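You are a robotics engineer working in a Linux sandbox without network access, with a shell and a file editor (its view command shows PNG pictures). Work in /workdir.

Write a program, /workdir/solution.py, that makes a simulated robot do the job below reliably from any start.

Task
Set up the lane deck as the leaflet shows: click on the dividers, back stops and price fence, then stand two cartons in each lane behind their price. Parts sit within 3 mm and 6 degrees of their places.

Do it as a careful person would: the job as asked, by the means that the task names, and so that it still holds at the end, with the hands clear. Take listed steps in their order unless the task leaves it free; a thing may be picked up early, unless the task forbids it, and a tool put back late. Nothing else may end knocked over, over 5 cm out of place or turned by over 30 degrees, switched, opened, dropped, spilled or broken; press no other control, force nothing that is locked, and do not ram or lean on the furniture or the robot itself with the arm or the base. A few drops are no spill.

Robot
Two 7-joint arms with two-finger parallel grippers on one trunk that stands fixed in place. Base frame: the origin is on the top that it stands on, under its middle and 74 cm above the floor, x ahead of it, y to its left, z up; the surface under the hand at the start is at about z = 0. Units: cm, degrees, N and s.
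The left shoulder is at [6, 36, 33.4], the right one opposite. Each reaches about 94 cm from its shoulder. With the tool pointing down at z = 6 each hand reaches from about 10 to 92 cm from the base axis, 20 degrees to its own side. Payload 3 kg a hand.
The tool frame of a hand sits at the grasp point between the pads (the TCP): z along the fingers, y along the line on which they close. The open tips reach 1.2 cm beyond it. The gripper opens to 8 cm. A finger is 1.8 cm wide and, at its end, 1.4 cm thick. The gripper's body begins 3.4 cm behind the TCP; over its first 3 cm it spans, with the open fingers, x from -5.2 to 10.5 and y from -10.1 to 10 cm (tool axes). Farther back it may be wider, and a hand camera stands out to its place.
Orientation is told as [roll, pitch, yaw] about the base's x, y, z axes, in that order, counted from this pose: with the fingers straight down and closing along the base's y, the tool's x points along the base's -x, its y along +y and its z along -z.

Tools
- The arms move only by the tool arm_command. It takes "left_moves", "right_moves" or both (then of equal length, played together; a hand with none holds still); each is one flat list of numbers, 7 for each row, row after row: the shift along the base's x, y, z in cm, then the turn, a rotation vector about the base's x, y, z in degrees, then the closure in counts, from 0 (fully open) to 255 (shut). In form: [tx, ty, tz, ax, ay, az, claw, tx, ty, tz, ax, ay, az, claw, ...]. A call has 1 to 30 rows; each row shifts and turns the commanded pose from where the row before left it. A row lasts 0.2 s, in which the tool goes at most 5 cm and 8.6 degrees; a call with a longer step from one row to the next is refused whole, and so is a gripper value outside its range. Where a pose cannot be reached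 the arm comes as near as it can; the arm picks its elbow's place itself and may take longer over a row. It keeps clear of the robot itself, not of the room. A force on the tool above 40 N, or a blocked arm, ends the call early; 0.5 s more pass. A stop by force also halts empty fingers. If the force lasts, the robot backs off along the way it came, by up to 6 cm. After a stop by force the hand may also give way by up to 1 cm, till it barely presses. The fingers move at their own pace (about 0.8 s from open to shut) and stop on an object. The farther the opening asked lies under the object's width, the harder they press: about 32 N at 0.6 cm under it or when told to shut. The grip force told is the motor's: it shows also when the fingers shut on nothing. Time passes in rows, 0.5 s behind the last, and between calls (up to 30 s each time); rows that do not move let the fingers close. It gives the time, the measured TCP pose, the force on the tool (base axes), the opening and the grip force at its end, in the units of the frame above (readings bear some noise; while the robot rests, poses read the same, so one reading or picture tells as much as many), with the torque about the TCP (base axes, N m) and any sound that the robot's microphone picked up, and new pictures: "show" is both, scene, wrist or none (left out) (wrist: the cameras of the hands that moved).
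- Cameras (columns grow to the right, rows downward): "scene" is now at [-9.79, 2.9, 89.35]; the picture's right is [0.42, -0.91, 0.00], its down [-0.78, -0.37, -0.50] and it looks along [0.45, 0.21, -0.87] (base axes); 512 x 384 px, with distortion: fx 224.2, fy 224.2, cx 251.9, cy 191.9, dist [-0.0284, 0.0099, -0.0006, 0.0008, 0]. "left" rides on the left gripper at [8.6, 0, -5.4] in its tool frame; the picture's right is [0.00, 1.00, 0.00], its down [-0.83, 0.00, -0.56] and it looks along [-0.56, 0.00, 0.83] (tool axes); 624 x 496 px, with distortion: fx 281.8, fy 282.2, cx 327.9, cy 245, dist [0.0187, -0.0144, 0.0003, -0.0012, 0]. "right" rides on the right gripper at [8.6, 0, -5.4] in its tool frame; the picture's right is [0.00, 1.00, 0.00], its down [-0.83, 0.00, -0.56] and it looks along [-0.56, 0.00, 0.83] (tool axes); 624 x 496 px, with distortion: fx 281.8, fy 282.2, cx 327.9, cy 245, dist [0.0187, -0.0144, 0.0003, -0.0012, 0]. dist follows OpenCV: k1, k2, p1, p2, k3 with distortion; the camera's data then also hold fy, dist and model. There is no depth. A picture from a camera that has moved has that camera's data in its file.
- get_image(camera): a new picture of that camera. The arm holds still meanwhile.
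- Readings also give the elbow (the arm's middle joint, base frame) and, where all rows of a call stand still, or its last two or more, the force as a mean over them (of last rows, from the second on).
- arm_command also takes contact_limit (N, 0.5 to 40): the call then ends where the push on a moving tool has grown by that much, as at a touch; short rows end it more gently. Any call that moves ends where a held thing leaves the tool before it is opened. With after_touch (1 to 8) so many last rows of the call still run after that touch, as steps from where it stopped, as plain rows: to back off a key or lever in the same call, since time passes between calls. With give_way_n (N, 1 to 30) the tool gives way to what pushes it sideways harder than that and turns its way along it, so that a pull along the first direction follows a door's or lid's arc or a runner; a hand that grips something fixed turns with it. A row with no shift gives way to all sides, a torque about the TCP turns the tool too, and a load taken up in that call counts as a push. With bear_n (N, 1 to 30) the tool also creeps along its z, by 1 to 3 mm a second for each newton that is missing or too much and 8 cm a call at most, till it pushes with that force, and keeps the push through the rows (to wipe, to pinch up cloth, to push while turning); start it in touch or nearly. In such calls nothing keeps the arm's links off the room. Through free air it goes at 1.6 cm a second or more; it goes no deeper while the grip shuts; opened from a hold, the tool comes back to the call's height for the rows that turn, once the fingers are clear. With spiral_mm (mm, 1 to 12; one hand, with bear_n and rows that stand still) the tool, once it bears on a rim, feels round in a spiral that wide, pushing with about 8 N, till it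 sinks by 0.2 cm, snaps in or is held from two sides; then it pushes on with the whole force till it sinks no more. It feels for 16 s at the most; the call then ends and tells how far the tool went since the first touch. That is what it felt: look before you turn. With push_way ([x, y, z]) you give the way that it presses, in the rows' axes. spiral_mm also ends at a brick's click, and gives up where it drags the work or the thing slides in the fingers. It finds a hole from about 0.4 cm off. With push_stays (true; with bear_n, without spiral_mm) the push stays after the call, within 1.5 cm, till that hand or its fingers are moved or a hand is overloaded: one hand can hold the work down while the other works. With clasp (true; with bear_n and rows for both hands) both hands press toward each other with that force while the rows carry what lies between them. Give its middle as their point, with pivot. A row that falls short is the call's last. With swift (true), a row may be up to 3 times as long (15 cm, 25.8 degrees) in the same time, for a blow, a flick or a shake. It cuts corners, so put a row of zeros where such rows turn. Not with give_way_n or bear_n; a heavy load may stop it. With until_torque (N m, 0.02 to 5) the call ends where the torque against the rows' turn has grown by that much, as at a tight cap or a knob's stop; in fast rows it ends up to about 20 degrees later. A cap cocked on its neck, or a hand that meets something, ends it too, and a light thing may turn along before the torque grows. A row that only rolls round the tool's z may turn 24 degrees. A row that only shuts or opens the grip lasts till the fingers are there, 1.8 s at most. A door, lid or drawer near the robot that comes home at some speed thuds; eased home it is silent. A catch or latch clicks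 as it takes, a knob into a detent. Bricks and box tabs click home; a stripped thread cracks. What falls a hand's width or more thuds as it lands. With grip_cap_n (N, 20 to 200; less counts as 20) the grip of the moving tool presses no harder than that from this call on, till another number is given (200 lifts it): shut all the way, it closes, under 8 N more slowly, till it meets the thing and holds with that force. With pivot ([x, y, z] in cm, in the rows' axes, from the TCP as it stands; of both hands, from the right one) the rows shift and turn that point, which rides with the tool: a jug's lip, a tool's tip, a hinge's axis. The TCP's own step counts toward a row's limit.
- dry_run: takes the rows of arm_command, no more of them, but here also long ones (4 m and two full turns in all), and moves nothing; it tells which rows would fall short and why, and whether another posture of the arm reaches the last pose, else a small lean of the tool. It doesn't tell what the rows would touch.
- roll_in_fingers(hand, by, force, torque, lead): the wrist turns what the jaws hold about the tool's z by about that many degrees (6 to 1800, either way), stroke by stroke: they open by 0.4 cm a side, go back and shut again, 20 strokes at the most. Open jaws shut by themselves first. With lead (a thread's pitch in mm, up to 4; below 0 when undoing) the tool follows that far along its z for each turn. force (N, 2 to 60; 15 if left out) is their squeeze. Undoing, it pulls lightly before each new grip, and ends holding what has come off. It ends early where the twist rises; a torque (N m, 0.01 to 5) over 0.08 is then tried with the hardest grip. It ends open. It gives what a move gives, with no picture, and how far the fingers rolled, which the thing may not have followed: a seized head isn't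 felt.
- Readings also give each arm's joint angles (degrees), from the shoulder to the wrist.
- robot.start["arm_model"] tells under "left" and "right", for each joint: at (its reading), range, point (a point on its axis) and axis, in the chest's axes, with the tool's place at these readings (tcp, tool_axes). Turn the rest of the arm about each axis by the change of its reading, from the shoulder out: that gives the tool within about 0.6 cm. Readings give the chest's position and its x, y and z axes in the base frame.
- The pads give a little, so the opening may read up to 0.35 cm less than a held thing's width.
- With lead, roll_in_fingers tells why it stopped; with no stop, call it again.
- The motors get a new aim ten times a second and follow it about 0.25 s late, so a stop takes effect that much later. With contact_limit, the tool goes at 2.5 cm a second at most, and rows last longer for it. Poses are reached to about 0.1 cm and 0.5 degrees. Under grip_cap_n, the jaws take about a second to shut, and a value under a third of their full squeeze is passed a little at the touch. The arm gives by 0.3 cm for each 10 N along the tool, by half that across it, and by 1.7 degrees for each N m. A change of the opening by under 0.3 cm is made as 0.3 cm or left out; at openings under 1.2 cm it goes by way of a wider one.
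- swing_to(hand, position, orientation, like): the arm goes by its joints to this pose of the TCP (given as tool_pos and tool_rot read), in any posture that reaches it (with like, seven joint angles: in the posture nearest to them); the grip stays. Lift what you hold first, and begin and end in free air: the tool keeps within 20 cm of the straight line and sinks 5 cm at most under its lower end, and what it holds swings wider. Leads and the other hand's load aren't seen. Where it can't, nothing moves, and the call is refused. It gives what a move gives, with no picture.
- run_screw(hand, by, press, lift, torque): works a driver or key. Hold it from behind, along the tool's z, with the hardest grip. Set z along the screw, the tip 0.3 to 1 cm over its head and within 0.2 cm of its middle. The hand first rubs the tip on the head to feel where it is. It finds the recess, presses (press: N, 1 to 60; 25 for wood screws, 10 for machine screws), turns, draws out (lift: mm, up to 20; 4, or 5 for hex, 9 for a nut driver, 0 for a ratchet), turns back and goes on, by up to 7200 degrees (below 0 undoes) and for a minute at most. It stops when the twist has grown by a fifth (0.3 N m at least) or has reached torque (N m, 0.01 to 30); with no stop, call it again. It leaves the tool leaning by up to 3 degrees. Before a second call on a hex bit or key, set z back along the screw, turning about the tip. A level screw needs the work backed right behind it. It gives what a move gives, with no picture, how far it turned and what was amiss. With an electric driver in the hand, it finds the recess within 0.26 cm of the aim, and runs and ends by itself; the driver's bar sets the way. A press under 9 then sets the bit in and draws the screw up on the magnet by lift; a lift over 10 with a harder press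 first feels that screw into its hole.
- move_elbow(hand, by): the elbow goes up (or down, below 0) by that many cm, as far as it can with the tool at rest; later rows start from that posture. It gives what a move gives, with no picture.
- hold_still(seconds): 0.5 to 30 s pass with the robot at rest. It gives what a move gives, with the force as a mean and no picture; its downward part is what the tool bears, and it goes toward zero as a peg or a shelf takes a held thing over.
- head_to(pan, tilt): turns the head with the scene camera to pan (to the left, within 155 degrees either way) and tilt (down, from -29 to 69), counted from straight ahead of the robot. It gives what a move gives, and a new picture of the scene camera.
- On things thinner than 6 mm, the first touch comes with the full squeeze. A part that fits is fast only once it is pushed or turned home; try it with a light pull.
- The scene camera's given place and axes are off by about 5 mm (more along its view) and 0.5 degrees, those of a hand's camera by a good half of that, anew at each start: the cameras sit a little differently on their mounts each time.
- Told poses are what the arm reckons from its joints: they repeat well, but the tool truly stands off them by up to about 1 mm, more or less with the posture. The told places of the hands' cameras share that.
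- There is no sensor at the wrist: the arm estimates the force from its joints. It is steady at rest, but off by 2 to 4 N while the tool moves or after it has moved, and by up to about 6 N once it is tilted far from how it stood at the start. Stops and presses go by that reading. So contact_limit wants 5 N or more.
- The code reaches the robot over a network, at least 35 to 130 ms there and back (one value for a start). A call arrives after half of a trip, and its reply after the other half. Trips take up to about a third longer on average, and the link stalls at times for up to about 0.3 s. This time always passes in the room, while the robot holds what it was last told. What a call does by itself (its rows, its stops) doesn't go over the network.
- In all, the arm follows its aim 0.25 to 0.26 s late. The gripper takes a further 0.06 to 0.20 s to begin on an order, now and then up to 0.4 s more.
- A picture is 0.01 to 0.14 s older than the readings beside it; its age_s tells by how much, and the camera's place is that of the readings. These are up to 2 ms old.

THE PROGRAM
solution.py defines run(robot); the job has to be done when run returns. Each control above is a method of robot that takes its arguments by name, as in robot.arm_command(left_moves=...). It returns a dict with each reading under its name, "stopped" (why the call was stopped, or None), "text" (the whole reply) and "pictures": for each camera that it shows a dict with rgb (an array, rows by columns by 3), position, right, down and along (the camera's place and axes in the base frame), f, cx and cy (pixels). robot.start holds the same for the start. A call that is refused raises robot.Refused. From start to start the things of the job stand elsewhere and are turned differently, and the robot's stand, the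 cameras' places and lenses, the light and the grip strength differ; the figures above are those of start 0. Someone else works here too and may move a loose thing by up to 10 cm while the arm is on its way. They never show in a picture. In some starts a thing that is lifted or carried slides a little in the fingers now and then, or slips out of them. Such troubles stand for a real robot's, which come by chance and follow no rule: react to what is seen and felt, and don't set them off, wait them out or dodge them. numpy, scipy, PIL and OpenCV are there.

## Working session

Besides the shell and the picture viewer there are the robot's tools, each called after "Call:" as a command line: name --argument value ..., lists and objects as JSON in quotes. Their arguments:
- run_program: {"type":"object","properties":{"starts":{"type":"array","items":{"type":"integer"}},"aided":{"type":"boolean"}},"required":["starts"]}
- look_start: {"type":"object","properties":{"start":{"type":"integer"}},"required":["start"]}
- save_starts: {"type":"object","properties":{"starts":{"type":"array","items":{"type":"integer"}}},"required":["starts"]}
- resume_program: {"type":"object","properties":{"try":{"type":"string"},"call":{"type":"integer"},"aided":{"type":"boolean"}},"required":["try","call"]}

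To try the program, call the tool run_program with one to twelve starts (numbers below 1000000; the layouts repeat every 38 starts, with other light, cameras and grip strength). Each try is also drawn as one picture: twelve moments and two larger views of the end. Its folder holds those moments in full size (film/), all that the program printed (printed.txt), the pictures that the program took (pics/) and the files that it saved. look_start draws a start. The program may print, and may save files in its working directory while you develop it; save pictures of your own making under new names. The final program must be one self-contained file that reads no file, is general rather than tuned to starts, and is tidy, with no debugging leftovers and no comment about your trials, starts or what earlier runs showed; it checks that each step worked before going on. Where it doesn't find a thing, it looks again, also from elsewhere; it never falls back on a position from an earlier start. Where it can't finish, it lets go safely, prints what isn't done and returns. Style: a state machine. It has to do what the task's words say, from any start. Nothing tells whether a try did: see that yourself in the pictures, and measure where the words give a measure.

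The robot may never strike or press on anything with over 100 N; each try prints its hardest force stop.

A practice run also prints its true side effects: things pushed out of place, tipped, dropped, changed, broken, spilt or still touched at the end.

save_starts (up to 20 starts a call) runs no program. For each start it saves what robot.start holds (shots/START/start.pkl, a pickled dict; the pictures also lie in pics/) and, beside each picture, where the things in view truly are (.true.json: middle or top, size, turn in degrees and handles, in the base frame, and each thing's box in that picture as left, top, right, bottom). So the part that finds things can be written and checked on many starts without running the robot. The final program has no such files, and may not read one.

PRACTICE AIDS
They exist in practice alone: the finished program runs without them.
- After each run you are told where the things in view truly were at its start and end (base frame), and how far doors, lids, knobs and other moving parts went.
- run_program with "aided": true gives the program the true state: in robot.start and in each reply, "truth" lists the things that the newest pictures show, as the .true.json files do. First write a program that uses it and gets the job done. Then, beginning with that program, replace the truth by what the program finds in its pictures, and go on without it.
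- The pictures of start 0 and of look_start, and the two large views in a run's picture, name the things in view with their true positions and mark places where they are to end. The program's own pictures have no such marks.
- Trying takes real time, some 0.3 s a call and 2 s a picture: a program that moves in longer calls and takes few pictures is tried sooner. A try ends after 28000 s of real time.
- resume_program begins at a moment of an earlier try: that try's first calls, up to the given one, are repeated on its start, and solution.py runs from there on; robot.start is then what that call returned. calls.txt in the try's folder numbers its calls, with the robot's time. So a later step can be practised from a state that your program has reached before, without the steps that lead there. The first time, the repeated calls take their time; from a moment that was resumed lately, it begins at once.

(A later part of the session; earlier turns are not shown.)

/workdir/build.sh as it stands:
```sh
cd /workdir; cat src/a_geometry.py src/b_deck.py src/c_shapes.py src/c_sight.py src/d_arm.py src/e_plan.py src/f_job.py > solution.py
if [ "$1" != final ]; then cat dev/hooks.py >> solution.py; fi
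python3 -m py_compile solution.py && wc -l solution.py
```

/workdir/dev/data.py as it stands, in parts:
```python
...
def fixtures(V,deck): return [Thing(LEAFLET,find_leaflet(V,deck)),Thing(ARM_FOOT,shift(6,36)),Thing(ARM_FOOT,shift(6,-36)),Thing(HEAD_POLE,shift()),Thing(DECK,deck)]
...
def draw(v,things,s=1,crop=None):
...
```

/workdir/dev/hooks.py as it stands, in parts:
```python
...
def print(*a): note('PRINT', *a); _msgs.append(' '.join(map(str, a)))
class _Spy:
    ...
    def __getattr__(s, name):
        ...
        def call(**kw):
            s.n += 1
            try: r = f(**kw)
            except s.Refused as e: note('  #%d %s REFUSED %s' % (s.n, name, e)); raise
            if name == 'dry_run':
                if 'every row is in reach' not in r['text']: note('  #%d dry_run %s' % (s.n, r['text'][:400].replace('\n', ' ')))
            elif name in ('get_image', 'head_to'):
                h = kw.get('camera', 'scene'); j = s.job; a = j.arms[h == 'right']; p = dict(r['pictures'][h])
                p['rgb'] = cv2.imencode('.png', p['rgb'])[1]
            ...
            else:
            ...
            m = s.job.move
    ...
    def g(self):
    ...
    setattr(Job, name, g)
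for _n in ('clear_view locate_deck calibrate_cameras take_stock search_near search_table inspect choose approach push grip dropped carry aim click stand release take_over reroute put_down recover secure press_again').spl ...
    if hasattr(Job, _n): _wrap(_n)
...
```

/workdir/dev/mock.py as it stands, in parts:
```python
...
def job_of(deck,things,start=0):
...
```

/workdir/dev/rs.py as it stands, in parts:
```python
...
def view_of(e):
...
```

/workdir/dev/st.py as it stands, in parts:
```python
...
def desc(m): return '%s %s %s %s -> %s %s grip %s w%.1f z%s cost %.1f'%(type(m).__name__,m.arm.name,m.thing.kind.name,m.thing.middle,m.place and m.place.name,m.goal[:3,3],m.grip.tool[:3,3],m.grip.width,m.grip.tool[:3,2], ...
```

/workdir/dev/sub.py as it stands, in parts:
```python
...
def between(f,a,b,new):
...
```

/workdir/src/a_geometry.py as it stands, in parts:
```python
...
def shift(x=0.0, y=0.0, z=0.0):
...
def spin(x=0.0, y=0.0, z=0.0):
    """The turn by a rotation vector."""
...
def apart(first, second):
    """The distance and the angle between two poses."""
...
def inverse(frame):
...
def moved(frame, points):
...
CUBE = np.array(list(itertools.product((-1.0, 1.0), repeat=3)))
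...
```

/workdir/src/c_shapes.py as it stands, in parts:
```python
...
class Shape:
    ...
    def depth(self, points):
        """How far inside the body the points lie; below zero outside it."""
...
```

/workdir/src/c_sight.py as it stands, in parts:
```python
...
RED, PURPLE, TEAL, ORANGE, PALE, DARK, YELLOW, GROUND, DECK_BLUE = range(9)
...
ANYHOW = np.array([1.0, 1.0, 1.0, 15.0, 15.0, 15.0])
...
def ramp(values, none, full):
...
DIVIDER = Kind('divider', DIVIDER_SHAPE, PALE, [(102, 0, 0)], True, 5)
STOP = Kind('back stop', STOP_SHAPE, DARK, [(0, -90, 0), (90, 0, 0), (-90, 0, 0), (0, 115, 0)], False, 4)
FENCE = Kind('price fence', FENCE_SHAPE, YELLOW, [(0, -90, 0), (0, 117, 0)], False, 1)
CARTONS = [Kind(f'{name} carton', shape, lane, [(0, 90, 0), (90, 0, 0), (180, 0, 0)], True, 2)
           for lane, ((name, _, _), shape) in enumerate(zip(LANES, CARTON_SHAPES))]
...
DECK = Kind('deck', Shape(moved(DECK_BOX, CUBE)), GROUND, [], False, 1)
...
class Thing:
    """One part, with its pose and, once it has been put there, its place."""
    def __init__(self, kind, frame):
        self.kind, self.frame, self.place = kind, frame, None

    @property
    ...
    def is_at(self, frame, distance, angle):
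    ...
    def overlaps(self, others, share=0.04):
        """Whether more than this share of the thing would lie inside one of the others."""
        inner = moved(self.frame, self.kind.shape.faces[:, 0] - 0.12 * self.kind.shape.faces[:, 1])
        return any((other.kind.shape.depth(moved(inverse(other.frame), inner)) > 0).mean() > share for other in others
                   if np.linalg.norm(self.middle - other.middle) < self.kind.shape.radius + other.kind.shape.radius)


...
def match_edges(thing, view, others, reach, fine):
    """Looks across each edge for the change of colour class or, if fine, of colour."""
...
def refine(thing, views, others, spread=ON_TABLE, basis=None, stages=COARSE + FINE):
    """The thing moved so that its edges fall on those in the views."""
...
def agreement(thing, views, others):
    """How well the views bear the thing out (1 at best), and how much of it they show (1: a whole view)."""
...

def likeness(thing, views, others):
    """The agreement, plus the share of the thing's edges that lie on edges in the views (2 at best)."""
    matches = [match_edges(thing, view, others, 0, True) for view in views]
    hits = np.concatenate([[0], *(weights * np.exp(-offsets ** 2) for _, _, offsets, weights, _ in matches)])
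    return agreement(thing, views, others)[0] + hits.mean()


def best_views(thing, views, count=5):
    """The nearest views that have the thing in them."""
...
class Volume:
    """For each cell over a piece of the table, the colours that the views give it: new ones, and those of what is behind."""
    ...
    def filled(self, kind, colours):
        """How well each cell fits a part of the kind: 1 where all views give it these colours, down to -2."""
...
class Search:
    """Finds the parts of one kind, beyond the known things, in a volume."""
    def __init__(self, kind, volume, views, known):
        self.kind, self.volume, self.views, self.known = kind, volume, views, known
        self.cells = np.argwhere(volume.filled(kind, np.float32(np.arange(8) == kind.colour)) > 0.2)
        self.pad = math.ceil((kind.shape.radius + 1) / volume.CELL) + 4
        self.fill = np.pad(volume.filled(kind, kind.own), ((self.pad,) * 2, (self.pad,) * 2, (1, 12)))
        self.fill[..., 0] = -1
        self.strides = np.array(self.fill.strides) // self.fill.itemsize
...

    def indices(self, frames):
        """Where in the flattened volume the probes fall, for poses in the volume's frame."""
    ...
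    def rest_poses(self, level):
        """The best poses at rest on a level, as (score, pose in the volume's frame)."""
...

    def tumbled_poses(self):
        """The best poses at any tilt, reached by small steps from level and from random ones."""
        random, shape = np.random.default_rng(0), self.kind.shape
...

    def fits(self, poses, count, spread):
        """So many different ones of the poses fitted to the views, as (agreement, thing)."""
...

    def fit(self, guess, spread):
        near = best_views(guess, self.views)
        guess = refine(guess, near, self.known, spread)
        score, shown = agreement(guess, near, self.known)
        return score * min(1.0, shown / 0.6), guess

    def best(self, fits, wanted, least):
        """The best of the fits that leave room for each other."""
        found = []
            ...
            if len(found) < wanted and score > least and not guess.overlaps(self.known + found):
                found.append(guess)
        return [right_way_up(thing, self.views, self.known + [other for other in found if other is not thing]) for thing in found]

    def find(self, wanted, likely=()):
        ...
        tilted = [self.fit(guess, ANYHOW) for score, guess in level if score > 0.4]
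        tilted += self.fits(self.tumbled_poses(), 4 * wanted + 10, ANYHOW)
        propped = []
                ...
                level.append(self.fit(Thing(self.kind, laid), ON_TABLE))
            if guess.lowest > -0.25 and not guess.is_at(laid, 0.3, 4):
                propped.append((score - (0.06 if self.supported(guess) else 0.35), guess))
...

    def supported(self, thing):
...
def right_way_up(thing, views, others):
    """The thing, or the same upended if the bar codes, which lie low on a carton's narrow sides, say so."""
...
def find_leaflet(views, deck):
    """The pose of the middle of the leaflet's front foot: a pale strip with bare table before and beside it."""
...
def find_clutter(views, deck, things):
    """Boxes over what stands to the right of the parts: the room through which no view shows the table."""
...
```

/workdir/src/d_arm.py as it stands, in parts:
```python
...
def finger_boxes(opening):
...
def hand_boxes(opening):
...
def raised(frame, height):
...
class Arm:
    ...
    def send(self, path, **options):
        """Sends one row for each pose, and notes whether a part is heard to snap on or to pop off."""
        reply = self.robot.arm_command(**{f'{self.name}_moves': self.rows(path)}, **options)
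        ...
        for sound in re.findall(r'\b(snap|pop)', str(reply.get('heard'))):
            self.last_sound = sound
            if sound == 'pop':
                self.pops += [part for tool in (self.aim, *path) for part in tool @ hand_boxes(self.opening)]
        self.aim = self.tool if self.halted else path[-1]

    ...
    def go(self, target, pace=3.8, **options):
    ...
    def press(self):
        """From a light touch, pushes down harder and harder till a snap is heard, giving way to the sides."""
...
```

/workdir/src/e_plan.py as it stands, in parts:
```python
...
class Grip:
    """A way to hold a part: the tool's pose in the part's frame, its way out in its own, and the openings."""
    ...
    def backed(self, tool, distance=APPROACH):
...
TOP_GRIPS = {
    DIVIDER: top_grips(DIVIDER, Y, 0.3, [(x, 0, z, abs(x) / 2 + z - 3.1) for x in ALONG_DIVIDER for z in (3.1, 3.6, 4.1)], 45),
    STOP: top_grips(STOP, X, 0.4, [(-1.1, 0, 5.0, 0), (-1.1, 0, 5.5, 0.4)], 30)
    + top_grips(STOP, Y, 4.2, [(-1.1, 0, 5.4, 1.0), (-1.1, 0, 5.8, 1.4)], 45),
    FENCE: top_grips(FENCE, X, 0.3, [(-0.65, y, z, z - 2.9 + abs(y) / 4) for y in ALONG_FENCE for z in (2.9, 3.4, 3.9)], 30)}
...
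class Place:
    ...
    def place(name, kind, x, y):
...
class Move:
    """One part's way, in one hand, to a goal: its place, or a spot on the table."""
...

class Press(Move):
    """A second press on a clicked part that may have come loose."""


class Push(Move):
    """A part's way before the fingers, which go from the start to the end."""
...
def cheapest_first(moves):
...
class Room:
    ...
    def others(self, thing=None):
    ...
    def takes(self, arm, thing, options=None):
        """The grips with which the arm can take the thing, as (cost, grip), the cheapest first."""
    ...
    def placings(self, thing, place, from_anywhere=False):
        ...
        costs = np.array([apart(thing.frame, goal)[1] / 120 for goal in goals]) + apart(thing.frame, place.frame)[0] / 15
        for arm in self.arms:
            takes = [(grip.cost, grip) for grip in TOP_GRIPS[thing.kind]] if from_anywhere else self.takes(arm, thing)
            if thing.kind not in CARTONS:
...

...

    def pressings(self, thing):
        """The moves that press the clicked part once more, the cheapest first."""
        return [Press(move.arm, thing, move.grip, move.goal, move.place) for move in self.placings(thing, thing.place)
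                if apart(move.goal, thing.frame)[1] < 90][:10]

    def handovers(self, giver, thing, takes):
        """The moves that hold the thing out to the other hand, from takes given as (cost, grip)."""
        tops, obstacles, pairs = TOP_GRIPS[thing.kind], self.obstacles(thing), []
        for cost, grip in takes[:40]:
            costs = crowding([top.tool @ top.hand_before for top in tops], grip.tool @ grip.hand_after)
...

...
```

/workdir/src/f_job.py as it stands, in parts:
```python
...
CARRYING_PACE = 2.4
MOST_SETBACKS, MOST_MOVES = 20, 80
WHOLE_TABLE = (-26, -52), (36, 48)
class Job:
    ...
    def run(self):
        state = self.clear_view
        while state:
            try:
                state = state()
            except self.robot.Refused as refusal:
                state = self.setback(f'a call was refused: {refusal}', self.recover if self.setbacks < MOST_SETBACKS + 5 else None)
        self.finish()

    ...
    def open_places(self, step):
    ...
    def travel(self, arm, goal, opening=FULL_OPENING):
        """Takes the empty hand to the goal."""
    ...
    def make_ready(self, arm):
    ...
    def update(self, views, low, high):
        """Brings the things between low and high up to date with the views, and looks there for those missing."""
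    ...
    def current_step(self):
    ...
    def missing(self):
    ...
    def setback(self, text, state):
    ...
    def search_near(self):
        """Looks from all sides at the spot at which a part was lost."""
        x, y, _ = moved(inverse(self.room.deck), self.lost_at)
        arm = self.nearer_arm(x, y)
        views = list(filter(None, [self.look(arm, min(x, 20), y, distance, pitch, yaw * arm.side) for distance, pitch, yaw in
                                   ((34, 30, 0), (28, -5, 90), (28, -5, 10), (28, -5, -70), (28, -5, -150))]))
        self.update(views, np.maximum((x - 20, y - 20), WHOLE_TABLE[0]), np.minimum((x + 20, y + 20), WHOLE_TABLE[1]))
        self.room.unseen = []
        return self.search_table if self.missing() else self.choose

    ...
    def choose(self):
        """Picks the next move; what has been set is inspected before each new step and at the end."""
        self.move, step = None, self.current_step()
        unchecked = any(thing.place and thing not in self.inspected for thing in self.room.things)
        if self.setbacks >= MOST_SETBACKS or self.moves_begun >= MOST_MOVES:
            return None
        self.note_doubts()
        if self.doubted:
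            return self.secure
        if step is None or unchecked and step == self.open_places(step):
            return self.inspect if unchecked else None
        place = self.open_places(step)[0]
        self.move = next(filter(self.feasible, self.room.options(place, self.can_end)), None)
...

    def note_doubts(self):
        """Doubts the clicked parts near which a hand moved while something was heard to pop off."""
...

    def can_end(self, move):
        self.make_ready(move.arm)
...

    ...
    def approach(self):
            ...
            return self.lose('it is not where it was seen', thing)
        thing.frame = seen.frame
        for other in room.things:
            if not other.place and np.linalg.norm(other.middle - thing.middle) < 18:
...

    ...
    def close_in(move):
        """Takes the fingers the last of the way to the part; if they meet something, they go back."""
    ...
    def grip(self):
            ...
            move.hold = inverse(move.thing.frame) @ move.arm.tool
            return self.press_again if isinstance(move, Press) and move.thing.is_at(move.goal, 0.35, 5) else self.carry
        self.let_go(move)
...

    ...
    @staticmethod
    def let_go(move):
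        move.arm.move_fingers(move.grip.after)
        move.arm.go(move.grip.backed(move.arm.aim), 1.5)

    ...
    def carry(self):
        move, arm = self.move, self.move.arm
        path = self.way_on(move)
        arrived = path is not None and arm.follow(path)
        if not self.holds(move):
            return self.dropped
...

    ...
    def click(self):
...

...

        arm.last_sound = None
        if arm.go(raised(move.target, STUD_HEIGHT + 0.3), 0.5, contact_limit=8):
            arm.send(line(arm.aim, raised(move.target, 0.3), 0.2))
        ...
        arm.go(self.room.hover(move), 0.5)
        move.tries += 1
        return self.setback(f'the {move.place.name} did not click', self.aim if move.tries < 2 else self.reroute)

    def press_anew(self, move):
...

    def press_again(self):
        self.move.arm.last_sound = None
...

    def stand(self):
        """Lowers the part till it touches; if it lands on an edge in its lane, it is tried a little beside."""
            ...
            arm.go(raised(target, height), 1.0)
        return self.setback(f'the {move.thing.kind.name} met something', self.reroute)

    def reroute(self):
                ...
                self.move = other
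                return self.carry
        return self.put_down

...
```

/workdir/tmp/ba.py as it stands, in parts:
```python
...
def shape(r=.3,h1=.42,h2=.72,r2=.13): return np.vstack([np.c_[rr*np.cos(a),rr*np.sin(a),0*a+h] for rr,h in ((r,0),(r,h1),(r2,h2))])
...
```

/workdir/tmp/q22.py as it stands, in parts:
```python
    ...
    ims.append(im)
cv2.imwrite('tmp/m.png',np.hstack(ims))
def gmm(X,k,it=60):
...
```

```bash
cd /workdir && grep -n "def depth" -A6 src/c_shapes.py; cat > tmp/q25.py <<'E'
import sys,glob,os,collections; sys.argv=sys.argv[:1]
from dev.rs import *
out=collections.defaultdict(list)
for d in sorted(glob.glob('/workdir/runs/02[3568]_start*')):
    if not os.path.exists(d+'/log.pkl') or not os.path.exists(d+'/states.pkl'): continue
    Lg=L(d+'/log.pkl'); S=L(d+'/states.pkl')[0]; g=[e for e in Lg if e['name']=='calibrate_cameras']
    later={e['arm']:e for e in Lg if e['table'] is not None and e['name'] not in('scene','calibrate_cameras')}
    if len(later)<2: continue
    V=[view_of({**e,'mount':later[e['arm']]['mount'],'table':later[e['arm']]['table'],'deck':S['deck']}) for e in g]
    j=job_of(S['deck'],S['things'])
    for t in j.room.things:
        near=best_views(t,V); ot=j.room.others(t); a=agreement(t,near,ot)[0]
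        out['carton' if t.kind in CARTONS else t.kind.name].append((a,likeness(t,near,ot)-a))
for k,a in out.items():
    a=np.array(a); print(k,len(a),'agree',np.sort(a[:,0])[:5],np.median(a[:,0]).round(2),'hits',np.sort(a[:,1])[:5],np.median(a[:,1]).round(2))
E
time python3 -m tmp.q25
```

```text
51:    def depth(self, points):
52-        """How far inside the body the points lie; below zero outside it."""
53-        return np.max([-(points @ planes[:, :3].T + planes[:, 3]).max(-1) for planes in self.planes], axis=0)
54-
55-    def hit(self, frame, eye, rays):
56-        """At what multiple of each ray from the eye the body in this pose is met (inf: never)."""
57-        eye, rays = (eye - frame[:3, 3]) @ frame[:3, :3], rays @ frame[:3, :3]
carton 184 agree [0.66 0.74 0.76 0.77 0.79] 0.93 hits [0.53 0.55 0.56 0.57 0.57] 0.73
back stop 92 agree [0.67 0.69 0.71 0.74 0.77] 0.92 hits [0.52 0.53 0.53 0.54 0.54] 0.68
price fence 23 agree [0.76 0.76 0.78 0.78 0.79] 0.83 hits [0.34 0.36 0.44 0.47 0.49] 0.52
divider 115 agree [0.83 0.88 0.89 0.91 0.92] 0.97 hits [0.49 0.5  0.55 0.56 0.56] 0.69
real	0m53.842s
user	0m53.455s
sys	0m1.498s
```

```bash
cd /workdir && cat > tmp/e5.py <<'E'
from dev.sub import *
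# sight
sub(S,"""        self.kind, self.frame, self.place = kind, frame, None
""","""        self.kind, self.frame, self.place, self.sure = kind, frame, None, True
""")
sub(S,"""        return any((other.kind.shape.depth(moved(inverse(other.frame), inner)) > 0).mean() > share for other in others
                   if np.linalg.norm(self.middle - other.middle) < self.kind.shape.radius + other.kind.shape.radius)""",
"""        return any((other.kind.shape.depth(moved(inverse(other.frame), inner)) > 0.25 * (other.kind is DECK)).mean() > share
                   for other in others if np.linalg.norm(self.middle - other.middle) < self.kind.shape.radius + other.kind.shape.radius)""")
sub(S,'''def likeness(thing, views, others):
    """The agreement, plus the share of the thing's edges that lie on edges in the views (2 at best)."""
    matches = [match_edges(thing, view, others, 0, True) for view in views]
    hits = np.concatenate([[0], *(weights * np.exp(-offsets ** 2) for _, _, offsets, weights, _ in matches)])
    return agreement(thing, views, others)[0] + hits.mean()
''','''def edges_met(thing, views, others):
    """The share of the thing's edges that lie on edges in the views."""
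    matches = [match_edges(thing, view, others, 0, True) for view in views]
    return np.concatenate([[0], *(weights * np.exp(-offsets ** 2) for _, _, offsets, weights, _ in matches)]).mean()


def likeness(thing, views, others):
    """How well the colours and the edges in the views suit the thing (2 at best)."""
    return agreement(thing, views, others)[0] + edges_met(thing, views, others)
''')
sub(S,"""    def fit(self, guess, spread):
        near = best_views(guess, self.views)
        guess = refine(guess, near, self.known, spread)
        score, shown = agreement(guess, near, self.known)
""",'''    def fit(self, guess, spread):
        """The guess fitted to the views, and its score; pale and dark parts need edges, as the room has their colours too."""
        near = best_views(guess, self.views)
        guess = refine(guess, near, self.known, spread)
        score, shown = agreement(guess, near, self.known)
        if self.kind.colour in (PALE, DARK) and score > 0.4:
            score *= ramp(edges_met(guess, near, self.known), 0.12, 0.42)
''')
sub(S,"""                found.append(guess)
        return [right_way_up(thing, self.views, self.known + [other for other in found if other is not thing]) for thing in found]
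""","""                guess.sure = score > 0.7
                found.append(guess)
        for thing in found:
            thing.frame = right_way_up(thing, self.views, self.known + [other for other in found if other is not thing]).frame
        return found
""")
sub(S,"guess.lowest > -0.25 and","guess.lowest > -0.35 and")
# arm
sub(A,"""            self.last_sound = sound
            if sound == 'pop':
                self.pops += [part for tool in (self.aim, *path) for part in tool @ hand_boxes(self.opening)]
""","""            if sound == 'pop' and self.last_sound != 'snap':
                self.pops += [part for tool in (self.aim, *path) for part in tool @ hand_boxes(self.opening)]
            self.last_sound = sound
""")
sub(A,'''"""Sends one row for each pose, and notes whether a part is heard to snap on or to pop off."""''','''"""Sends one row for each pose; notes a snap, and where the hand was when a part clicked earlier popped off."""''')
# plan
sub(P,'''class Press(Move):
    """A second press on a clicked part that may have come loose."""


''','')
between(P,"    def pressings(self, thing):","    def handovers(",'''    def pressings(self, thing):
        """The moves that bring shut fingers just over the clicked part's top edge, the cheapest first."""
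        top, tips = thing.kind.shape.corners[:, 2].max() + 0.3, moved(finger_boxes(0)[0], CUBE)
        options = [Grip(raised(grip.tool, top - moved(grip.tool, tips)[:, 2].min()), 0, grip.cost, grip.way_out, (0, 0))
                   for grip in TOP_GRIPS[thing.kind] if grip.width < 1 and grip.cost < 1]
        return cheapest_first([Move(arm, thing, grip, thing.frame, thing.place, cost)
                               for arm in self.arms for cost, grip in self.takes(arm, thing, options)])[:8]

''')
# job
sub(J,"MOST_SETBACKS, MOST_MOVES = 20, 80","MOST_SETBACKS, MOST_MOVES, MOST_STATES = 20, 70, 700")
sub(J,"""        while state:
            try:
                state = state()
            except self.robot.Refused as refusal:
                state = self.setback(f'a call was refused: {refusal}', self.recover if self.setbacks < MOST_SETBACKS + 5 else None)
""","""        for _ in range(MOST_STATES):
            try:
                state = state()
            except self.robot.Refused as refusal:
                state = self.setback(f'a call was refused: {refusal}', self.recover if self.setbacks < MOST_SETBACKS + 5 else None)
            if state is None:
                break
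""")
sub(J,'''        """Looks from all sides at the spot at which a part was lost."""
        x, y, _ = moved(inverse(self.room.deck), self.lost_at)
''','''        """Looks from all sides at the spot at which something went amiss; what was seen only faintly is sought anew."""
        x, y, _ = moved(inverse(self.room.deck), self.amiss_at)
''')
sub(J,"""        self.update(views, np.maximum((x - 20, y - 20), WHOLE_TABLE[0]), np.minimum((x + 20, y + 20), WHOLE_TABLE[1]))
        self.room.unseen = []
""","""        self.room.things = [thing for thing in self.room.things if thing.sure]
        self.update(views, np.maximum((x - 20, y - 20), WHOLE_TABLE[0]), np.minimum((x + 20, y + 20), WHOLE_TABLE[1]))
        self.room.unseen, self.amiss_at = [], None
""")
sub(J,"lost_at","amiss_at",0)
between(J,"        self.note_doubts()\n        if self.doubted:","        place = self.open_places(step)[0]",'''        if self.amiss_at is not None:
            return self.search_near
        if self.doubted:
            return self.inspect if unchecked else self.secure
        if step is None or unchecked and step == self.open_places(step):
            return self.inspect if unchecked else None
''')
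sub(J,"""        self.move, step = None, self.current_step()
""","""        self.note_doubts()
        self.move, step = None, self.current_step()
""")
between(J,"        for arm in self.arms:\n            arm.pops = []","    def can_end(",'''        self.inspected = [thing for thing in self.inspected if not (pops and thing in self.doubted)]
        for arm in self.arms:
            arm.pops = []

    def secure(self):
        """Presses a part that may have come loose down again, with shut fingers on its top edge."""
        thing = self.doubted.pop()
        for move in self.room.pressings(thing):
            self.make_ready(move.arm)
            if self.travel(move.arm, move.grip.backed(move.grasp), 0) and self.close_in(move):
                move.arm.press()
                self.let_go(move)
                return self.setback(f'the {thing.place.name} was pressed again', self.choose)
        return self.setback(f'the {thing.place.name} may be loose', self.choose)

''')
sub(J,"""            return self.press_again if isinstance(move, Press) and move.thing.is_at(move.goal, 0.35, 5) else self.carry""","""            return self.carry""")
between(J,"    def press_again(self):","    def stand(self):","")
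sub(J,"""    def let_go(move):
""","""    def let_go(move):
        move.arm.last_sound = None
""")
sub(J,"""        arm.last_sound = None
        if arm.go(raised(move.target, STUD""","""        if arm.go(raised(move.target, STUD""")
sub(J,"""        move, arm = self.move, self.move.arm

        def height():""","""        move, arm = self.move, self.move.arm
        arm.last_sound = None

        def height():""")
sub(J,"""        move.tries += 1
        return self.setback(f'the {move.place.name} did not click',""","""        move.tries += 1
        self.amiss_at = move.goal[:3, 3] if move.tries > 1 else None
        return self.setback(f'the {move.place.name} did not click',""")
sub(J,"""        return self.setback(f'the {move.thing.kind.name} met something', self.reroute)""","""        self.amiss_at = move.goal[:3, 3]
        return self.setback(f'the {move.thing.kind.name} met something', self.reroute)""")
sub(J,"""        thing.frame = seen.frame
        for other in room.things:""","""        thing.frame, thing.sure = seen.frame, True
        for other in room.things:""")
sub(H," secure press_again'"," secure'")
sub(H,"            s.n += 1\n","            s.n += 1\n            if s.n > 1500 or _t.process_time() > 900: raise RuntimeError('dev cap')\n")
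E
python3 -m tmp.e5 && sh build.sh && python3 -m dev.rs 028_start19 028_start17 026_start6 && cat > tmp/q26.py <<'E'
from dev.st import *
j=state('028_start15',14)
for t in j.room.things:
    if t.place and t.kind not in CARTONS:
        ms=j.room.pressings(t); print(t.place.name,len(ms),desc(ms[0]) if ms else '')
E
python3 -m tmp.q26
```

```text
2196 solution.py
028_start19 24 near divider [32.28 12.17  2.16] tilt 86 agree 0.91 4.8 hits 0.71 err 0.16 87 
028_start19 29 table missing [('divider', 1)] gone []
028_start19 64 near divider [46.74  6.23  0.56] tilt 102 agree 0.98 4.6 hits 0.79 err 0.06 102 
028_start17 35 near back stop [37.09 24.64  1.3 ] tilt 90 agree 0.76 4.7 hits 0.56 err 0.04 90 
028_start17 73 near flush block carton [ 49.22 -26.07   3.5 ] tilt 0 agree 0.87 5.0 hits 0.75 err 0.18 0 
026_start6 37 near back stop [34.64 49.78  2.45] tilt 62 agree 0.91 4.8 hits 0.76 err 0.08 62 
back stop 4 8 Move right back stop [ 34.73 -10.52   4.2 ] -> back stop 4 [ 34.73 -10.52   1.4 ] grip [-1.1   0.    7.15] w0.0 z[ 0.  0. -1.] cost 0.0
back stop 3 8 Move right back stop [35.96 -2.83  4.2 ] -> back stop 3 [35.96 -2.83  1.4 ] grip [-1.1   0.    7.15] w0.0 z[ 0.  0. -1.] cost 0.0
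back stop 1 8 Move right back stop [34.41 12.58  4.2 ] -> back stop 1 [34.41 12.58  1.4 ] grip [-1.1   0.    7.15] w0.0 z[ 0.  0. -1.] cost 0.0
back stop 2 8 Move right back stop [35.18  4.87  4.2 ] -> back stop 2 [35.18  4.87  1.4 ] grip [-1.1   0.    7.15] w0.0 z[ 0.  0. -1.] cost 0.0
divider 1 8 Move right divider [33.52 16.43  3.4 ] -> divider 1 [33.52 16.43  1.4 ] grip [2.   0.   5.55] w0.0 z[ 0.  0. -1.] cost 1.0
divider 2 8 Move right divider [33.49  8.73  3.4 ] -> divider 2 [33.49  8.73  1.4 ] grip [2.   0.   5.55] w0.0 z[ 0.  0. -1.] cost 1.3
divider 5 8 Move left divider [ 33.42 -14.37   3.4 ] -> divider 5 [ 33.42 -14.37   1.4 ] grip [-2.    0.    5.55] w0.0 z[ 0.  0. -1.] cost 1.0
divider 4 8 Move right divider [33.44 -6.67  3.4 ] -> divider 4 [33.44 -6.67  1.4 ] grip [-2.    0.    5.55] w0.0 z[ 0.  0. -1.] cost 1.0
divider 3 8 Move right divider [33.47  1.03  3.4 ] -> divider 3 [33.47  1.03  1.4 ] grip [2.   0.   5.55] w0.0 z[ 0.  0. -1.] cost 1.0
```

```bash
cd /workdir && cat > tmp/q24.py <<'E'
import sys; sys.argv=sys.argv[:1]
from dev.rs import *
Lg=L('/workdir/runs/028_start19/log.pkl'); g=Lg[29:41]
j=job_of(g[0]['deck'],g[0]['things']); V=[view_of(e) for e in g]; room=j.room
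print([(t.kind.name,t.middle) for t in room.things if t.kind is DIVIDER])
vol=Volume(V,room.deck,*WHOLE_TABLE,room.others()); s=Search(DIVIDER,vol,V,room.others())
print(len(s.cells))
f=shift(32.3,12.1,2.3)@spin(z=23)@spin(x=-87)@shift(*-DIVIDER.shape.middle); t=Thing(DIVIDER,f)
sc,ft=s.fit(t,ANYHOW); print('vol',s.score(s.indices(inverse(vol.frame)@f)),agreement(t,best_views(t,V),room.others()),sc,ft.middle,ft.frame[2,:3],ft.lowest,s.supported(ft),ft.overlaps(s.known))
for lv in (0,1.4):
  for sc,f in s.rest_poses(lv)[:24:3]:
    t=Thing(DIVIDER,vol.frame@f); print(lv,'%.2f'%sc,t.middle,t.frame[2,:3])
tp=s.tumbled_poses()
for sc,f in tp[:40:3]:
    t=Thing(DIVIDER,vol.frame@f); print('%.2f'%sc,t.middle,t.frame[2,:3],t.overlaps(s.known,.2))
for sc,t in s.fits(tp,14,ANYHOW): print('fit %.2f'%sc,t.middle,t.frame[2,:3],t.lowest,s.supported(t),t.overlaps(s.known))
E
python3 -m tmp.q24
```

```text
[('divider', array([25.51, 53.04,  2.  ])), ('divider', array([25.76, 32.49,  2.  ])), ('divider', array([33.34, -4.34,  3.4 ])), ('divider', array([29.66, 42.08,  2.  ]))]
16209
vol 0.348449 (np.float64(0.8441248506862179), np.float64(4.854651012456176)) 0.8887836196773198 [32.21 12.2   2.28] [ 0.   -1.    0.07] 1.340347641225808 True False
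0 0.31 [64.63 58.61  2.  ] [0. 0. 1.]
0 0.28 [62.63 58.62  2.  ] [0. 0. 1.]
0 0.24 [18.63 58.68  2.  ] [0. 0. 1.]
0 0.22 [21.43 58.67  2.  ] [0. 0. 1.]
0 0.16 [32.56 11.06  2.  ] [0. 0. 1.]
0 0.14 [63.43 58.62  2.  ] [0. 0. 1.]
0 0.12 [32.96 11.46  2.  ] [0. 0. 1.]
0 0.11 [31.76 12.26  2.  ] [0. 0. 1.]
1.4 0.39 [62.63 58.62  3.4 ] [0. 0. 1.]
1.4 0.38 [21.43 58.67  3.4 ] [0. 0. 1.]
1.4 0.37 [33.43 58.66  3.4 ] [0. 0. 1.]
1.4 0.36 [22.23 58.67  3.4 ] [0. 0. 1.]
1.4 0.33 [32.16 12.26  1.96] [ 0.    0.98 -0.21]
1.4 0.30 [32.96 12.26  1.96] [ 0.    0.98 -0.21]
1.4 0.27 [63.03 58.62  3.4 ] [0. 0. 1.]
1.4 0.25 [32.16 12.26  1.96] [ 0.    0.98 -0.21]
0.57 [63.04 58.23  9.68] [ 0.   -0.23 -0.97] False
0.54 [66.9  58.37  6.92] [ 1.   -0.01  0.01] False
0.53 [32.03 58.42  8.43] [-0.09  0.2   0.98] False
0.53 [62.74 57.97  7.89] [ 0.31  0.32 -0.9 ] False
0.52 [32.07 58.43  7.48] [0.11 0.18 0.98] False
0.51 [66.71 57.96  7.23] [ 1.    0.02 -0.04] False
0.50 [38.32 58.38  7.83] [-0.03 -0.17  0.99] False
0.50 [34.53 58.55  9.92] [ 0.02 -0.16 -0.99] False
0.49 [24.64 58.63  7.72] [ 0.41 -0.1   0.91] False
0.49 [22.77 58.67  4.58] [ 0.24 -0.07 -0.97] False
0.49 [16.3  58.53  8.6 ] [-0.05 -0.17  0.98] False
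0.48 [26.95 58.73  8.78] [0.4  0.06 0.91] False
0.47 [22.27 58.69  6.77] [ 0.93  0.03 -0.36] False
0.47 [18.05 58.71  5.23] [-0.16  0.1  -0.98] False
fit 0.00 [63.38 57.81  9.69] [-0.03 -0.38 -0.92] 7.629553710149533 False False
fit 0.35 [34.79 57.92 10.32] [0.06 0.15 0.99] 7.8649396056121965 False False
fit 0.09 [66.71 57.86  5.9 ] [ 0.98  0.15 -0.16] -0.1603390497763364 True False
fit 0.19 [30.4  57.5   7.05] [ 0.19 -0.09 -0.98] 4.066542071886036 False False
fit 0.37 [31.91 58.15  8.13] [-0.08  0.07  0.99] 5.589877757094912 False False
fit 0.00 [28.   58.76  9.66] [0.   0.28 0.96] 7.515122458897516 False False
fit 0.01 [62.5  58.14  7.82] [ 0.24  0.35 -0.9 ] 4.710711700920205 False False
fit 0.00 [22.95 58.76  7.14] [-0.03 -0.25  0.97] 4.791696258803168 False False
fit 0.03 [60.79 57.96  8.34] [-0.   -0.32 -0.95] 6.3893321361827855 False False
fit 0.36 [38.62 58.19  7.94] [-0.03 -0.05  1.  ] 5.715546334893066 False False
fit 0.18 [23.61 58.94  8.15] [ 0.21 -0.02 -0.98] 5.098451981014856 False False
fit 0.00 [22.04 58.69  9.31] [ 0.12 -0.24  0.96] 6.441139579583279 False False
fit 0.16 [34.7  58.91  9.48] [ 0.02  0.01 -1.  ] 7.380839277003887 False False
fit 0.23 [65.87 58.3   5.06] [ 0.89 -0.19 -0.41] -0.8893755901871536 True False
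```

```bash
cd /workdir && head -22 src/a_geometry.py && cat > tmp/e6.py <<'E'
from dev.sub import *
sub(S,"""        self.cells = np.argwhere(volume.filled(kind, np.float32(np.arange(8) == kind.colour)) > 0.2)
        self.pad = math.ceil((kind.shape.radius + 1) / volume.CELL) + 4
        self.fill = np.pad(volume.filled(kind, kind.own), ((self.pad,) * 2, (self.pad,) * 2, (1, 12)))
""","""        fill, plain = volume.filled(kind, kind.own), volume.filled(kind, np.float32(np.arange(8) == kind.colour))
        if kind.colour == PALE:
            # Cells that are seen only against the pale walls form clouds, too thick to be a divider.
            fill = plain = np.minimum(fill, 1 - ndimage.maximum_filter(ndimage.minimum_filter(fill, 11), 15))
        self.cells = np.argwhere(plain > 0.2)
        self.pad = math.ceil((kind.shape.radius + 1) / volume.CELL) + 4
        self.fill = np.pad(fill, ((self.pad,) * 2, (self.pad,) * 2, (1, 12)))
""")
E
python3 -m tmp.e6; grep -n "^from scipy\|^import" src/a_geometry.py
```

```text
"""Sets up the lane deck: dividers, back stops and price fence, then the rear and the front cartons.

Lengths are in cm, angles in degrees and poses are 4 x 4 matrices. The deck's frame has its origin on
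the table under the middle of the studs, x from the fence to the back stops and y to the left.
"""
import itertools
import math
import re

import cv2
import numpy as np
from scipy.optimize import least_squares
from scipy.spatial import ConvexHull
from scipy.spatial.transform import Rotation


# ---------------------------------------------------------------------------------------- geometry

X, Y, Z = np.eye(3)


def pose(position=(0, 0, 0), rotation=np.eye(3)):
6:import itertools
7:import math
8:import re
10:import cv2
11:import numpy as np
12:from scipy.optimize import least_squares
13:from scipy.spatial import ConvexHull
14:from scipy.spatial.transform import Rotation
```

```bash
cd /workdir && sed -i 's/^from scipy.optimize import least_squares/from scipy import ndimage\nfrom scipy.optimize import least_squares/' src/a_geometry.py && python3 -m tmp.q24 | tail -32
```

```text
1.4 0.33 [32.16 12.26  1.96] [ 0.    0.98 -0.21]
1.4 0.30 [32.96 12.26  1.96] [ 0.    0.98 -0.21]
1.4 0.27 [63.03 58.62  3.4 ] [0. 0. 1.]
1.4 0.25 [32.16 12.26  1.96] [ 0.    0.98 -0.21]
0.55 [35.18 58.39  9.86] [-0.08  0.18  0.98] False
0.53 [60.7  58.3   7.48] [ 0.33  0.18 -0.93] False
0.52 [31.46 58.43  6.75] [-0.37  0.18 -0.91] False
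0.52 [17.27 58.54  8.2 ] [-0.1  -0.17  0.98] False
0.51 [27.94 58.38  8.52] [ 0.18 -0.18  0.97] False
0.51 [25.73 58.52 10.02] [ 0.02  0.23 -0.97] False
0.50 [20.34 58.47  7.94] [-0.02  0.17  0.99] False
0.49 [24.22 58.38  7.42] [-0.16 -0.19  0.97] False
0.49 [16.41 58.48  7.71] [-0.01  0.2   0.98] False
0.48 [58.22 58.62  4.55] [ 0.01 -0.07 -1.  ] False
0.48 [34.45 58.48  7.67] [ 0.04 -0.18  0.98] False
0.48 [20.98 58.7   5.29] [-0.81 -0.04 -0.59] False
0.47 [58.21 58.38  9.06] [0.27 0.16 0.95] False
0.47 [57.19 58.29  9.92] [-0.23 -0.24 -0.94] False
fit 0.36 [35.48 57.98  9.51] [0.06 0.12 0.99] 7.057309776182931 False False
fit 0.37 [31.91 58.15  8.13] [-0.08  0.07  0.99] 5.589877757094912 False False
fit 0.01 [60.23 58.15  7.5 ] [ 0.23  0.33 -0.92] 4.421935610403045 False False
fit 0.03 [28.73 58.81  9.49] [-0.01 -0.32  0.95] 7.289101866669956 False False
fit 0.00 [22.95 58.76  7.14] [-0.03 -0.25  0.97] 4.791696258803168 False False
fit 0.26 [31.46 57.8   6.8 ] [-0.24  0.2  -0.95] 3.6216334313942022 False False
fit 0.04 [17.43 58.75  7.23] [ 0.01 -0.24  0.97] 5.008489826920741 False False
fit 0.11 [62.81 57.63  7.16] [ 0.23  0.04 -0.97] 4.025388850552006 False False
fit 0.33 [27.96 58.08  8.25] [ 0.13 -0.07  0.99] 5.3971633145856135 False False
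fit 0.00 [22.36 58.71  8.71] [ 0.27 -0.23  0.93] 4.990538925725169 False False
fit 0.23 [25.51 58.91  9.46] [-0.   -0.02 -1.  ] 7.441194171521642 False False
fit 0.36 [38.62 58.19  7.94] [-0.03 -0.05  1.  ] 5.715546334893066 False False
fit 0.27 [23.5  58.91  9.46] [-0.01 -0.01 -1.  ] 7.426563196058277 False False
fit 0.16 [34.7  58.91  9.48] [ 0.02  0.01 -1.  ] 7.380839277003887 False False
```

```bash
cd /workdir && cat > tmp/e6.py <<'E'
from dev.sub import *
sub(S,"""            fill = plain = np.minimum(fill, 1 - ndimage.maximum_filter(ndimage.minimum_filter(fill, 11), 15))
""","""            clouds = ndimage.maximum_filter(ndimage.minimum_filter(np.pad(fill, 5, 'edge'), 11), 15)
            fill = plain = np.minimum(fill, 1 - 1.5 * clouds[5:-5, 5:-5, 5:-5])
""")
E
python3 -m tmp.e6;  python3 -m tmp.q24 | tail -44
```

```text
0 0.16 [32.56 11.06  2.  ] [0. 0. 1.]
0 0.12 [32.96 11.46  2.  ] [0. 0. 1.]
0 0.11 [31.76 12.26  2.  ] [0. 0. 1.]
0 0.10 [32.57 13.46  2.  ] [0. 0. 1.]
0 0.07 [34.56 12.65  2.  ] [0. 0. 1.]
0 0.06 [32.16 12.66  2.  ] [0. 0. 1.]
0 0.05 [33.77 13.06  2.  ] [0. 0. 1.]
0 0.05 [25.76  8.27  0.56] [ 0.    0.98 -0.21]
1.4 0.33 [32.16 12.26  1.96] [ 0.    0.98 -0.21]
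1.4 0.30 [32.96 12.26  1.96] [ 0.    0.98 -0.21]
1.4 0.23 [31.76 12.66  1.96] [ 0.    0.98 -0.21]
1.4 0.19 [32.56 11.86  3.4 ] [0. 0. 1.]
1.4 0.18 [33.36 12.66  1.96] [ 0.    0.98 -0.21]
1.4 0.17 [32.16 11.86  3.4 ] [0. 0. 1.]
1.4 0.15 [30.96 11.86  1.96] [ 0.    0.98 -0.21]
1.4 0.12 [32.56 11.46  1.96] [ 0.    0.98 -0.21]
0.47 [32.22 12.35  2.45] [ 0.    0.99 -0.16] False
0.36 [32.45 12.81  3.33] [-0.07  0.45  0.89] False
0.35 [32.66 12.76  3.49] [-0.08  0.4   0.91] False
0.35 [30.4  11.6   2.13] [-0.08  0.97 -0.22] False
0.34 [32.57 12.74  3.37] [-0.13  0.41  0.9 ] False
0.34 [31.36 12.43  3.21] [-0.14 -0.42  0.9 ] False
0.33 [32.97 12.25  2.17] [-0.02  1.   -0.02] False
0.33 [30.35 11.53  2.04] [-0.03  0.98 -0.21] False
0.32 [33.28 12.42  2.37] [-0.04  1.   -0.02] False
0.32 [30.77 11.74  2.01] [-0.05  0.98 -0.2 ] False
0.31 [32.93 11.6   3.79] [-0.07 -0.22  0.97] False
0.30 [33.43 11.91  3.38] [-0.09 -0.27  0.96] False
0.27 [32.91 10.96  2.18] [-0.2   0.71 -0.68] False
0.26 [32.83 11.55  3.12] [-0.05 -0.27  0.96] False
fit 0.89 [32.21 12.2   2.28] [-0.    1.    0.07] 1.3401143828244038 True False
fit 0.48 [32.33 12.32  3.31] [0.01 0.7  0.72] 1.2885946490193452 True False
fit 0.38 [32.42 11.71  4.  ] [0.   0.48 0.88] 1.8451676421607703 False False
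fit 0.52 [30.14 11.3   2.24] [-0.01  1.    0.06] 1.2907045428156732 True False
fit 0.73 [32.31 12.08  2.73] [0.01 1.   0.08] 1.7219865593351154 False False
fit 0.15 [32.67 11.01  2.3 ] [-0.26  0.8  -0.54] -0.2856529827568801 True True
fit 0.16 [33.01 10.95  2.18] [-0.21 -0.82 -0.53] -0.13227366582934552 True True
fit 0.40 [34.74 12.61  4.2 ] [-0.05 -0.44  0.9 ] 1.724345474126756 False False
fit 0.48 [10.53 -7.01 11.65] [ 0.81  0.58 -0.08] 6.259286823920487 False False
fit 0.27 [ 9.14 -5.09  9.3 ] [-0.77  0.61  0.2 ] 3.6576902488260625 False False
fit 0.42 [ 9.05 -3.08  8.48] [ 0.7  -0.68  0.22] 3.1458624802167225 False False
fit 0.11 [ 8.58 -6.43  9.52] [ 0.65  0.76 -0.05] 4.960183970507791 False False
fit 0.39 [13.45 58.64 10.89] [ 0.56  0.13 -0.82] 6.17076436945964 False False
fit 0.15 [14.29 57.67  9.78] [ 0.03 -0.23  0.97] 7.4747549062768535 False False
```

```bash
cd /workdir && cat > tmp/q27.py <<'E'
import sys,glob,os,collections; part=int(sys.argv[1]); sys.argv=sys.argv[:1]
from dev.rs import *
for d in sorted(glob.glob('/workdir/runs/02[3568]_start*'))[part::2]:
    if not os.path.exists(d+'/log.pkl') or not os.path.exists(d+'/states.pkl'): continue
    Lg=L(d+'/log.pkl'); S=L(d+'/states.pkl')[0]; g=[e for e in Lg if e['name']=='calibrate_cameras']
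    later={e['arm']:e for e in Lg if e['table'] is not None and e['name'] not in('scene','calibrate_cameras')}
    if len(later)<2: continue
    V=[view_of({**e,'mount':later[e['arm']]['mount'],'table':later[e['arm']]['table'],'deck':S['deck']}) for e in g]
    j=job_of(S['deck'],S['things']); old=j.room.things; j.room.things=[t for t in old if t.kind in CARTONS or t.kind is FENCE]
    t0=time.time(); lf=find_leaflet(V,S['deck']); cl=find_clutter(V,S['deck'],j.room.others())
    j.update(V,*WHOLE_TABLE)
    print(os.path.basename(d),j.missing(),'leaflet %.1f %.1f'%apart(lf,j.room.fixtures[0].frame),'clutter',np.abs(np.array(cl)-S['clutter']).max().round(1),'worst %.2f'%max(min(np.linalg.norm(t.middle-o.middle) for o in old if o.kind is t.kind) for t in j.room.things),'unsure',sum(not t.sure for t in j.room.things),'%.0f s'%(time.time()-t0),flush=True)
E
(python3 -m tmp.q27 0 > tmp/rs1.txt 2>&1 & python3 -m tmp.q27 1 > tmp/rs2.txt 2>&1; wait); cat tmp/rs1.txt tmp/rs2.txt; sh build.sh
```

```text
023_start18 {<dev.mock.Kind object at 0x7f50ab37acf0>: 1} leaflet 0.0 0.0 clutter 3.0 worst 0.01 unsure 0 20 s
023_start24 {} leaflet 0.0 0.0 clutter 0.0 worst 0.00 unsure 0 14 s
023_start3 {} leaflet 0.0 0.0 clutter 2.5 worst 0.04 unsure 0 19 s
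025_start14 {} leaflet 0.0 0.0 clutter 1.0 worst 0.00 unsure 0 20 s
025_start2 {} leaflet 0.0 0.0 clutter 0.0 worst 0.01 unsure 0 14 s
025_start25 {} leaflet 0.0 0.0 clutter 2.0 worst 0.02 unsure 0 15 s
026_start11 {} leaflet 0.0 0.0 clutter 2.0 worst 0.00 unsure 0 13 s
026_start30 {} leaflet 0.0 0.0 clutter 0.5 worst 0.01 unsure 0 13 s
026_start8 {} leaflet 0.0 0.0 clutter 2.0 worst 0.01 unsure 0 14 s
028_start15 {} leaflet 0.5 0.0 clutter 2.5 worst 0.04 unsure 0 14 s
028_start17 {} leaflet 0.0 0.0 clutter 0.5 worst 0.00 unsure 0 15 s
028_start8 {} leaflet 0.0 0.0 clutter 0.5 worst 0.05 unsure 0 13 s
023_start2 {} leaflet 0.0 0.0 clutter 0.5 worst 0.00 unsure 0 14 s
023_start25 {} leaflet 0.0 0.0 clutter 0.0 worst 0.02 unsure 0 15 s
023_start4 {} leaflet 0.0 0.0 clutter 0.5 worst 0.03 unsure 0 14 s
025_start18 {} leaflet 0.0 0.0 clutter 3.0 worst 0.04 unsure 0 19 s
025_start22 {} leaflet 0.0 0.0 clutter 0.5 worst 0.02 unsure 0 13 s
025_start3 {} leaflet 0.0 0.0 clutter 0.0 worst 0.06 unsure 0 20 s
026_start13 {} leaflet 0.0 0.0 clutter 0.0 worst 0.02 unsure 1 17 s
026_start6 {} leaflet 0.0 0.0 clutter 0.0 worst 0.01 unsure 0 15 s
026_start9 {} leaflet 0.0 0.0 clutter 0.0 worst 0.02 unsure 0 14 s
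028_start16 {} leaflet 0.0 0.0 clutter 0.0 worst 0.05 unsure 0 14 s
028_start19 {} leaflet 0.0 0.0 clutter 1.0 worst 0.01 unsure 0 14 s
2202 solution.py
```

```bash
cd /workdir && cat > tmp/q28.py <<'E'
import sys,glob,os,collections; run=sys.argv[1]; sys.argv=sys.argv[:1]
from dev.rs import *
from dev.logs import draw, cls
d='/workdir/runs/'+run
Lg=L(d+'/log.pkl'); S=L(d+'/states.pkl')[0]; g=[e for e in Lg if e['name']=='calibrate_cameras']
later={e['arm']:e for e in Lg if e['table'] is not None and e['name'] not in('scene','calibrate_cameras')}
V=[view_of({**e,'mount':later[e['arm']]['mount'],'table':later[e['arm']]['table'],'deck':S['deck']}) for e in g]
j=job_of(S['deck'],S['things']); old=j.room.things; j.room.things=[t for t in old if t.kind in CARTONS or t.kind is FENCE]
j.update(V,*WHOLE_TABLE); print([k.name for k in j.missing()])
for o in old:
    if o.kind in(STOP,DIVIDER):
        ok=min(np.linalg.norm(t.middle-o.middle) for t in j.room.things)<.5; near=best_views(o,V); ot=[x for x in j.room.others() if np.linalg.norm(x.middle-o.middle)>.5]
        print(o.kind.name,moved(inverse(S['deck']),o.middle),ok,np.round(agreement(o,near,ot),2),edges_met(o,near,ot).round(2),[t.sure for t in j.room.things if np.linalg.norm(t.middle-o.middle)<.5])
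        if not ok: ims=[draw(v,[o]) for v in near[:3]]+[np.uint8(cls(v).clip(0,255)) for v in near[:3]]; cv2.imwrite('tmp/m.png',np.vstack([np.hstack(ims[:3]),np.hstack(ims[3:])])[...,::-1])
E
python3 -m tmp.q28 023_start18 & python3 -m tmp.q28 026_start13 > tmp/rs2.txt; wait; cat tmp/rs2.txt
```

```text
Traceback (most recent call last):
  File "/workdir/tmp/q28.py", line 4, in <module>
    d='/workdir/runs/'+run
      ~~~~~~~~~~~~~~~~^~~~
TypeError: can only concatenate str (not "function") to str
Traceback (most recent call last):
  File "/workdir/tmp/q28.py", line 4, in <module>
    d='/workdir/runs/'+run
      ~~~~~~~~~~~~~~~~^~~~
TypeError: can only concatenate str (not "function") to str
```

```bash
cd /workdir && sed -i 's/run=sys.argv\[1\]/RUN=sys.argv[1]/; s/+run$/+RUN/' tmp/q28.py; python3 -m tmp.q28 023_start18 & python3 -m tmp.q28 026_start13 > tmp/rs2.txt; wait; cat tmp/rs2.txt
```

```text
['divider']
back stop [20.71 37.17  2.8 ] True [0.94 3.5 ] 0.76 [np.True_]
back stop [25.61 24.62  2.8 ] True [0.96 3.09] 0.69 [np.True_]
back stop [ 9.69 26.85  2.8 ] True [0.9  3.47] 0.75 [np.True_]
back stop [10.07 39.87  2.8 ] True [0.88 3.42] 0.72 [np.True_]
divider [-3.94 35.99  2.  ] True [0.97 4.11] 0.68 [np.True_]
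divider [-0.93 40.21  2.  ] True [0.97 4.3 ] 0.69 [np.True_]
divider [-3.32 30.08  2.  ] True [0.94 4.36] 0.67 [np.True_]
divider [-2.05 22.11  2.  ] True [0.93 4.14] 0.73 [np.True_]
divider [ 0.2  26.15  2.  ] False [0.94 4.27] 0.67 []
[]
back stop [16.41 34.08  2.8 ] True [0.91 3.11] 0.61 [np.True_]
back stop [11.01 33.06  2.8 ] True [0.82 3.59] 0.71 [np.True_]
back stop [10.86 25.62  2.8 ] True [0.77 3.77] 0.72 [np.True_]
back stop [ 7.86 40.9   2.8 ] True [0.69 4.16] 0.75 [np.False_]
divider [-13.42  40.32   2.  ] True [0.98 2.46] 0.66 [np.True_]
divider [-7.87 26.29  2.  ] True [0.98 4.44] 0.66 [np.True_]
divider [-1.03 21.85  2.  ] True [0.95 4.16] 0.74 [np.True_]
divider [-1.32 35.03  2.  ] True [0.92 3.91] 0.69 [np.True_]
divider [-2.79 31.01  2.  ] True [0.95 4.31] 0.7 [np.True_]
```

```bash
cd /workdir && cat > tmp/e6.py <<'E'
from dev.sub import *
between(S,"        fill, plain = volume.filled","        self.fill[..., 0] = -1","""        self.cells = np.argwhere(volume.filled(kind, np.float32(np.arange(8) == kind.colour)) > 0.2)
        self.pad = math.ceil((kind.shape.radius + 1) / volume.CELL) + 4
        self.fill = np.pad(volume.filled(kind, kind.own), ((self.pad,) * 2, (self.pad,) * 2, (1, 12)))
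""")
sub(S,'''    def tumbled_poses(self):
''','''    def drop_clouds(self):
        """Empties the tall columns of cells that only look pale because the room behind them is."""
        clouds = cv2.dilate(self.fill[..., -19:-12].min(-1), np.ones((7, 7))) > 0.4
        kept = ~clouds[tuple(self.cells[:, :2].T + self.pad)]
        if self.kind.colour == PALE and kept.any():
            self.fill[clouds], self.cells = np.minimum(self.fill[clouds], 0), self.cells[kept]

    def tumbled_poses(self):
''')
sub(S,"""        tilted += self.fits(self.tumbled_poses()""","""        self.drop_clouds()
        tilted += self.fits(self.tumbled_poses()""")
sub('src/a_geometry.py',"from scipy import ndimage\n","")
E
python3 -m tmp.e6; sh build.sh; python3 -m tmp.q28 023_start18 | head -1 & python3 -m dev.rs 028_start19; wait
```

```text
2204 solution.py
028_start19 24 near divider [32.28 12.17  2.16] tilt 86 agree 0.91 4.8 hits 0.71 err 0.16 87 
[]
028_start19 29 table divider [32.21 12.2   2.28] tilt 86 agree 0.89 4.8 hits 0.74 err 0.14 87 
028_start19 64 near divider [46.74  6.23  0.56] tilt 102 agree 0.98 4.6 hits 0.79 err 0.06 102 
```

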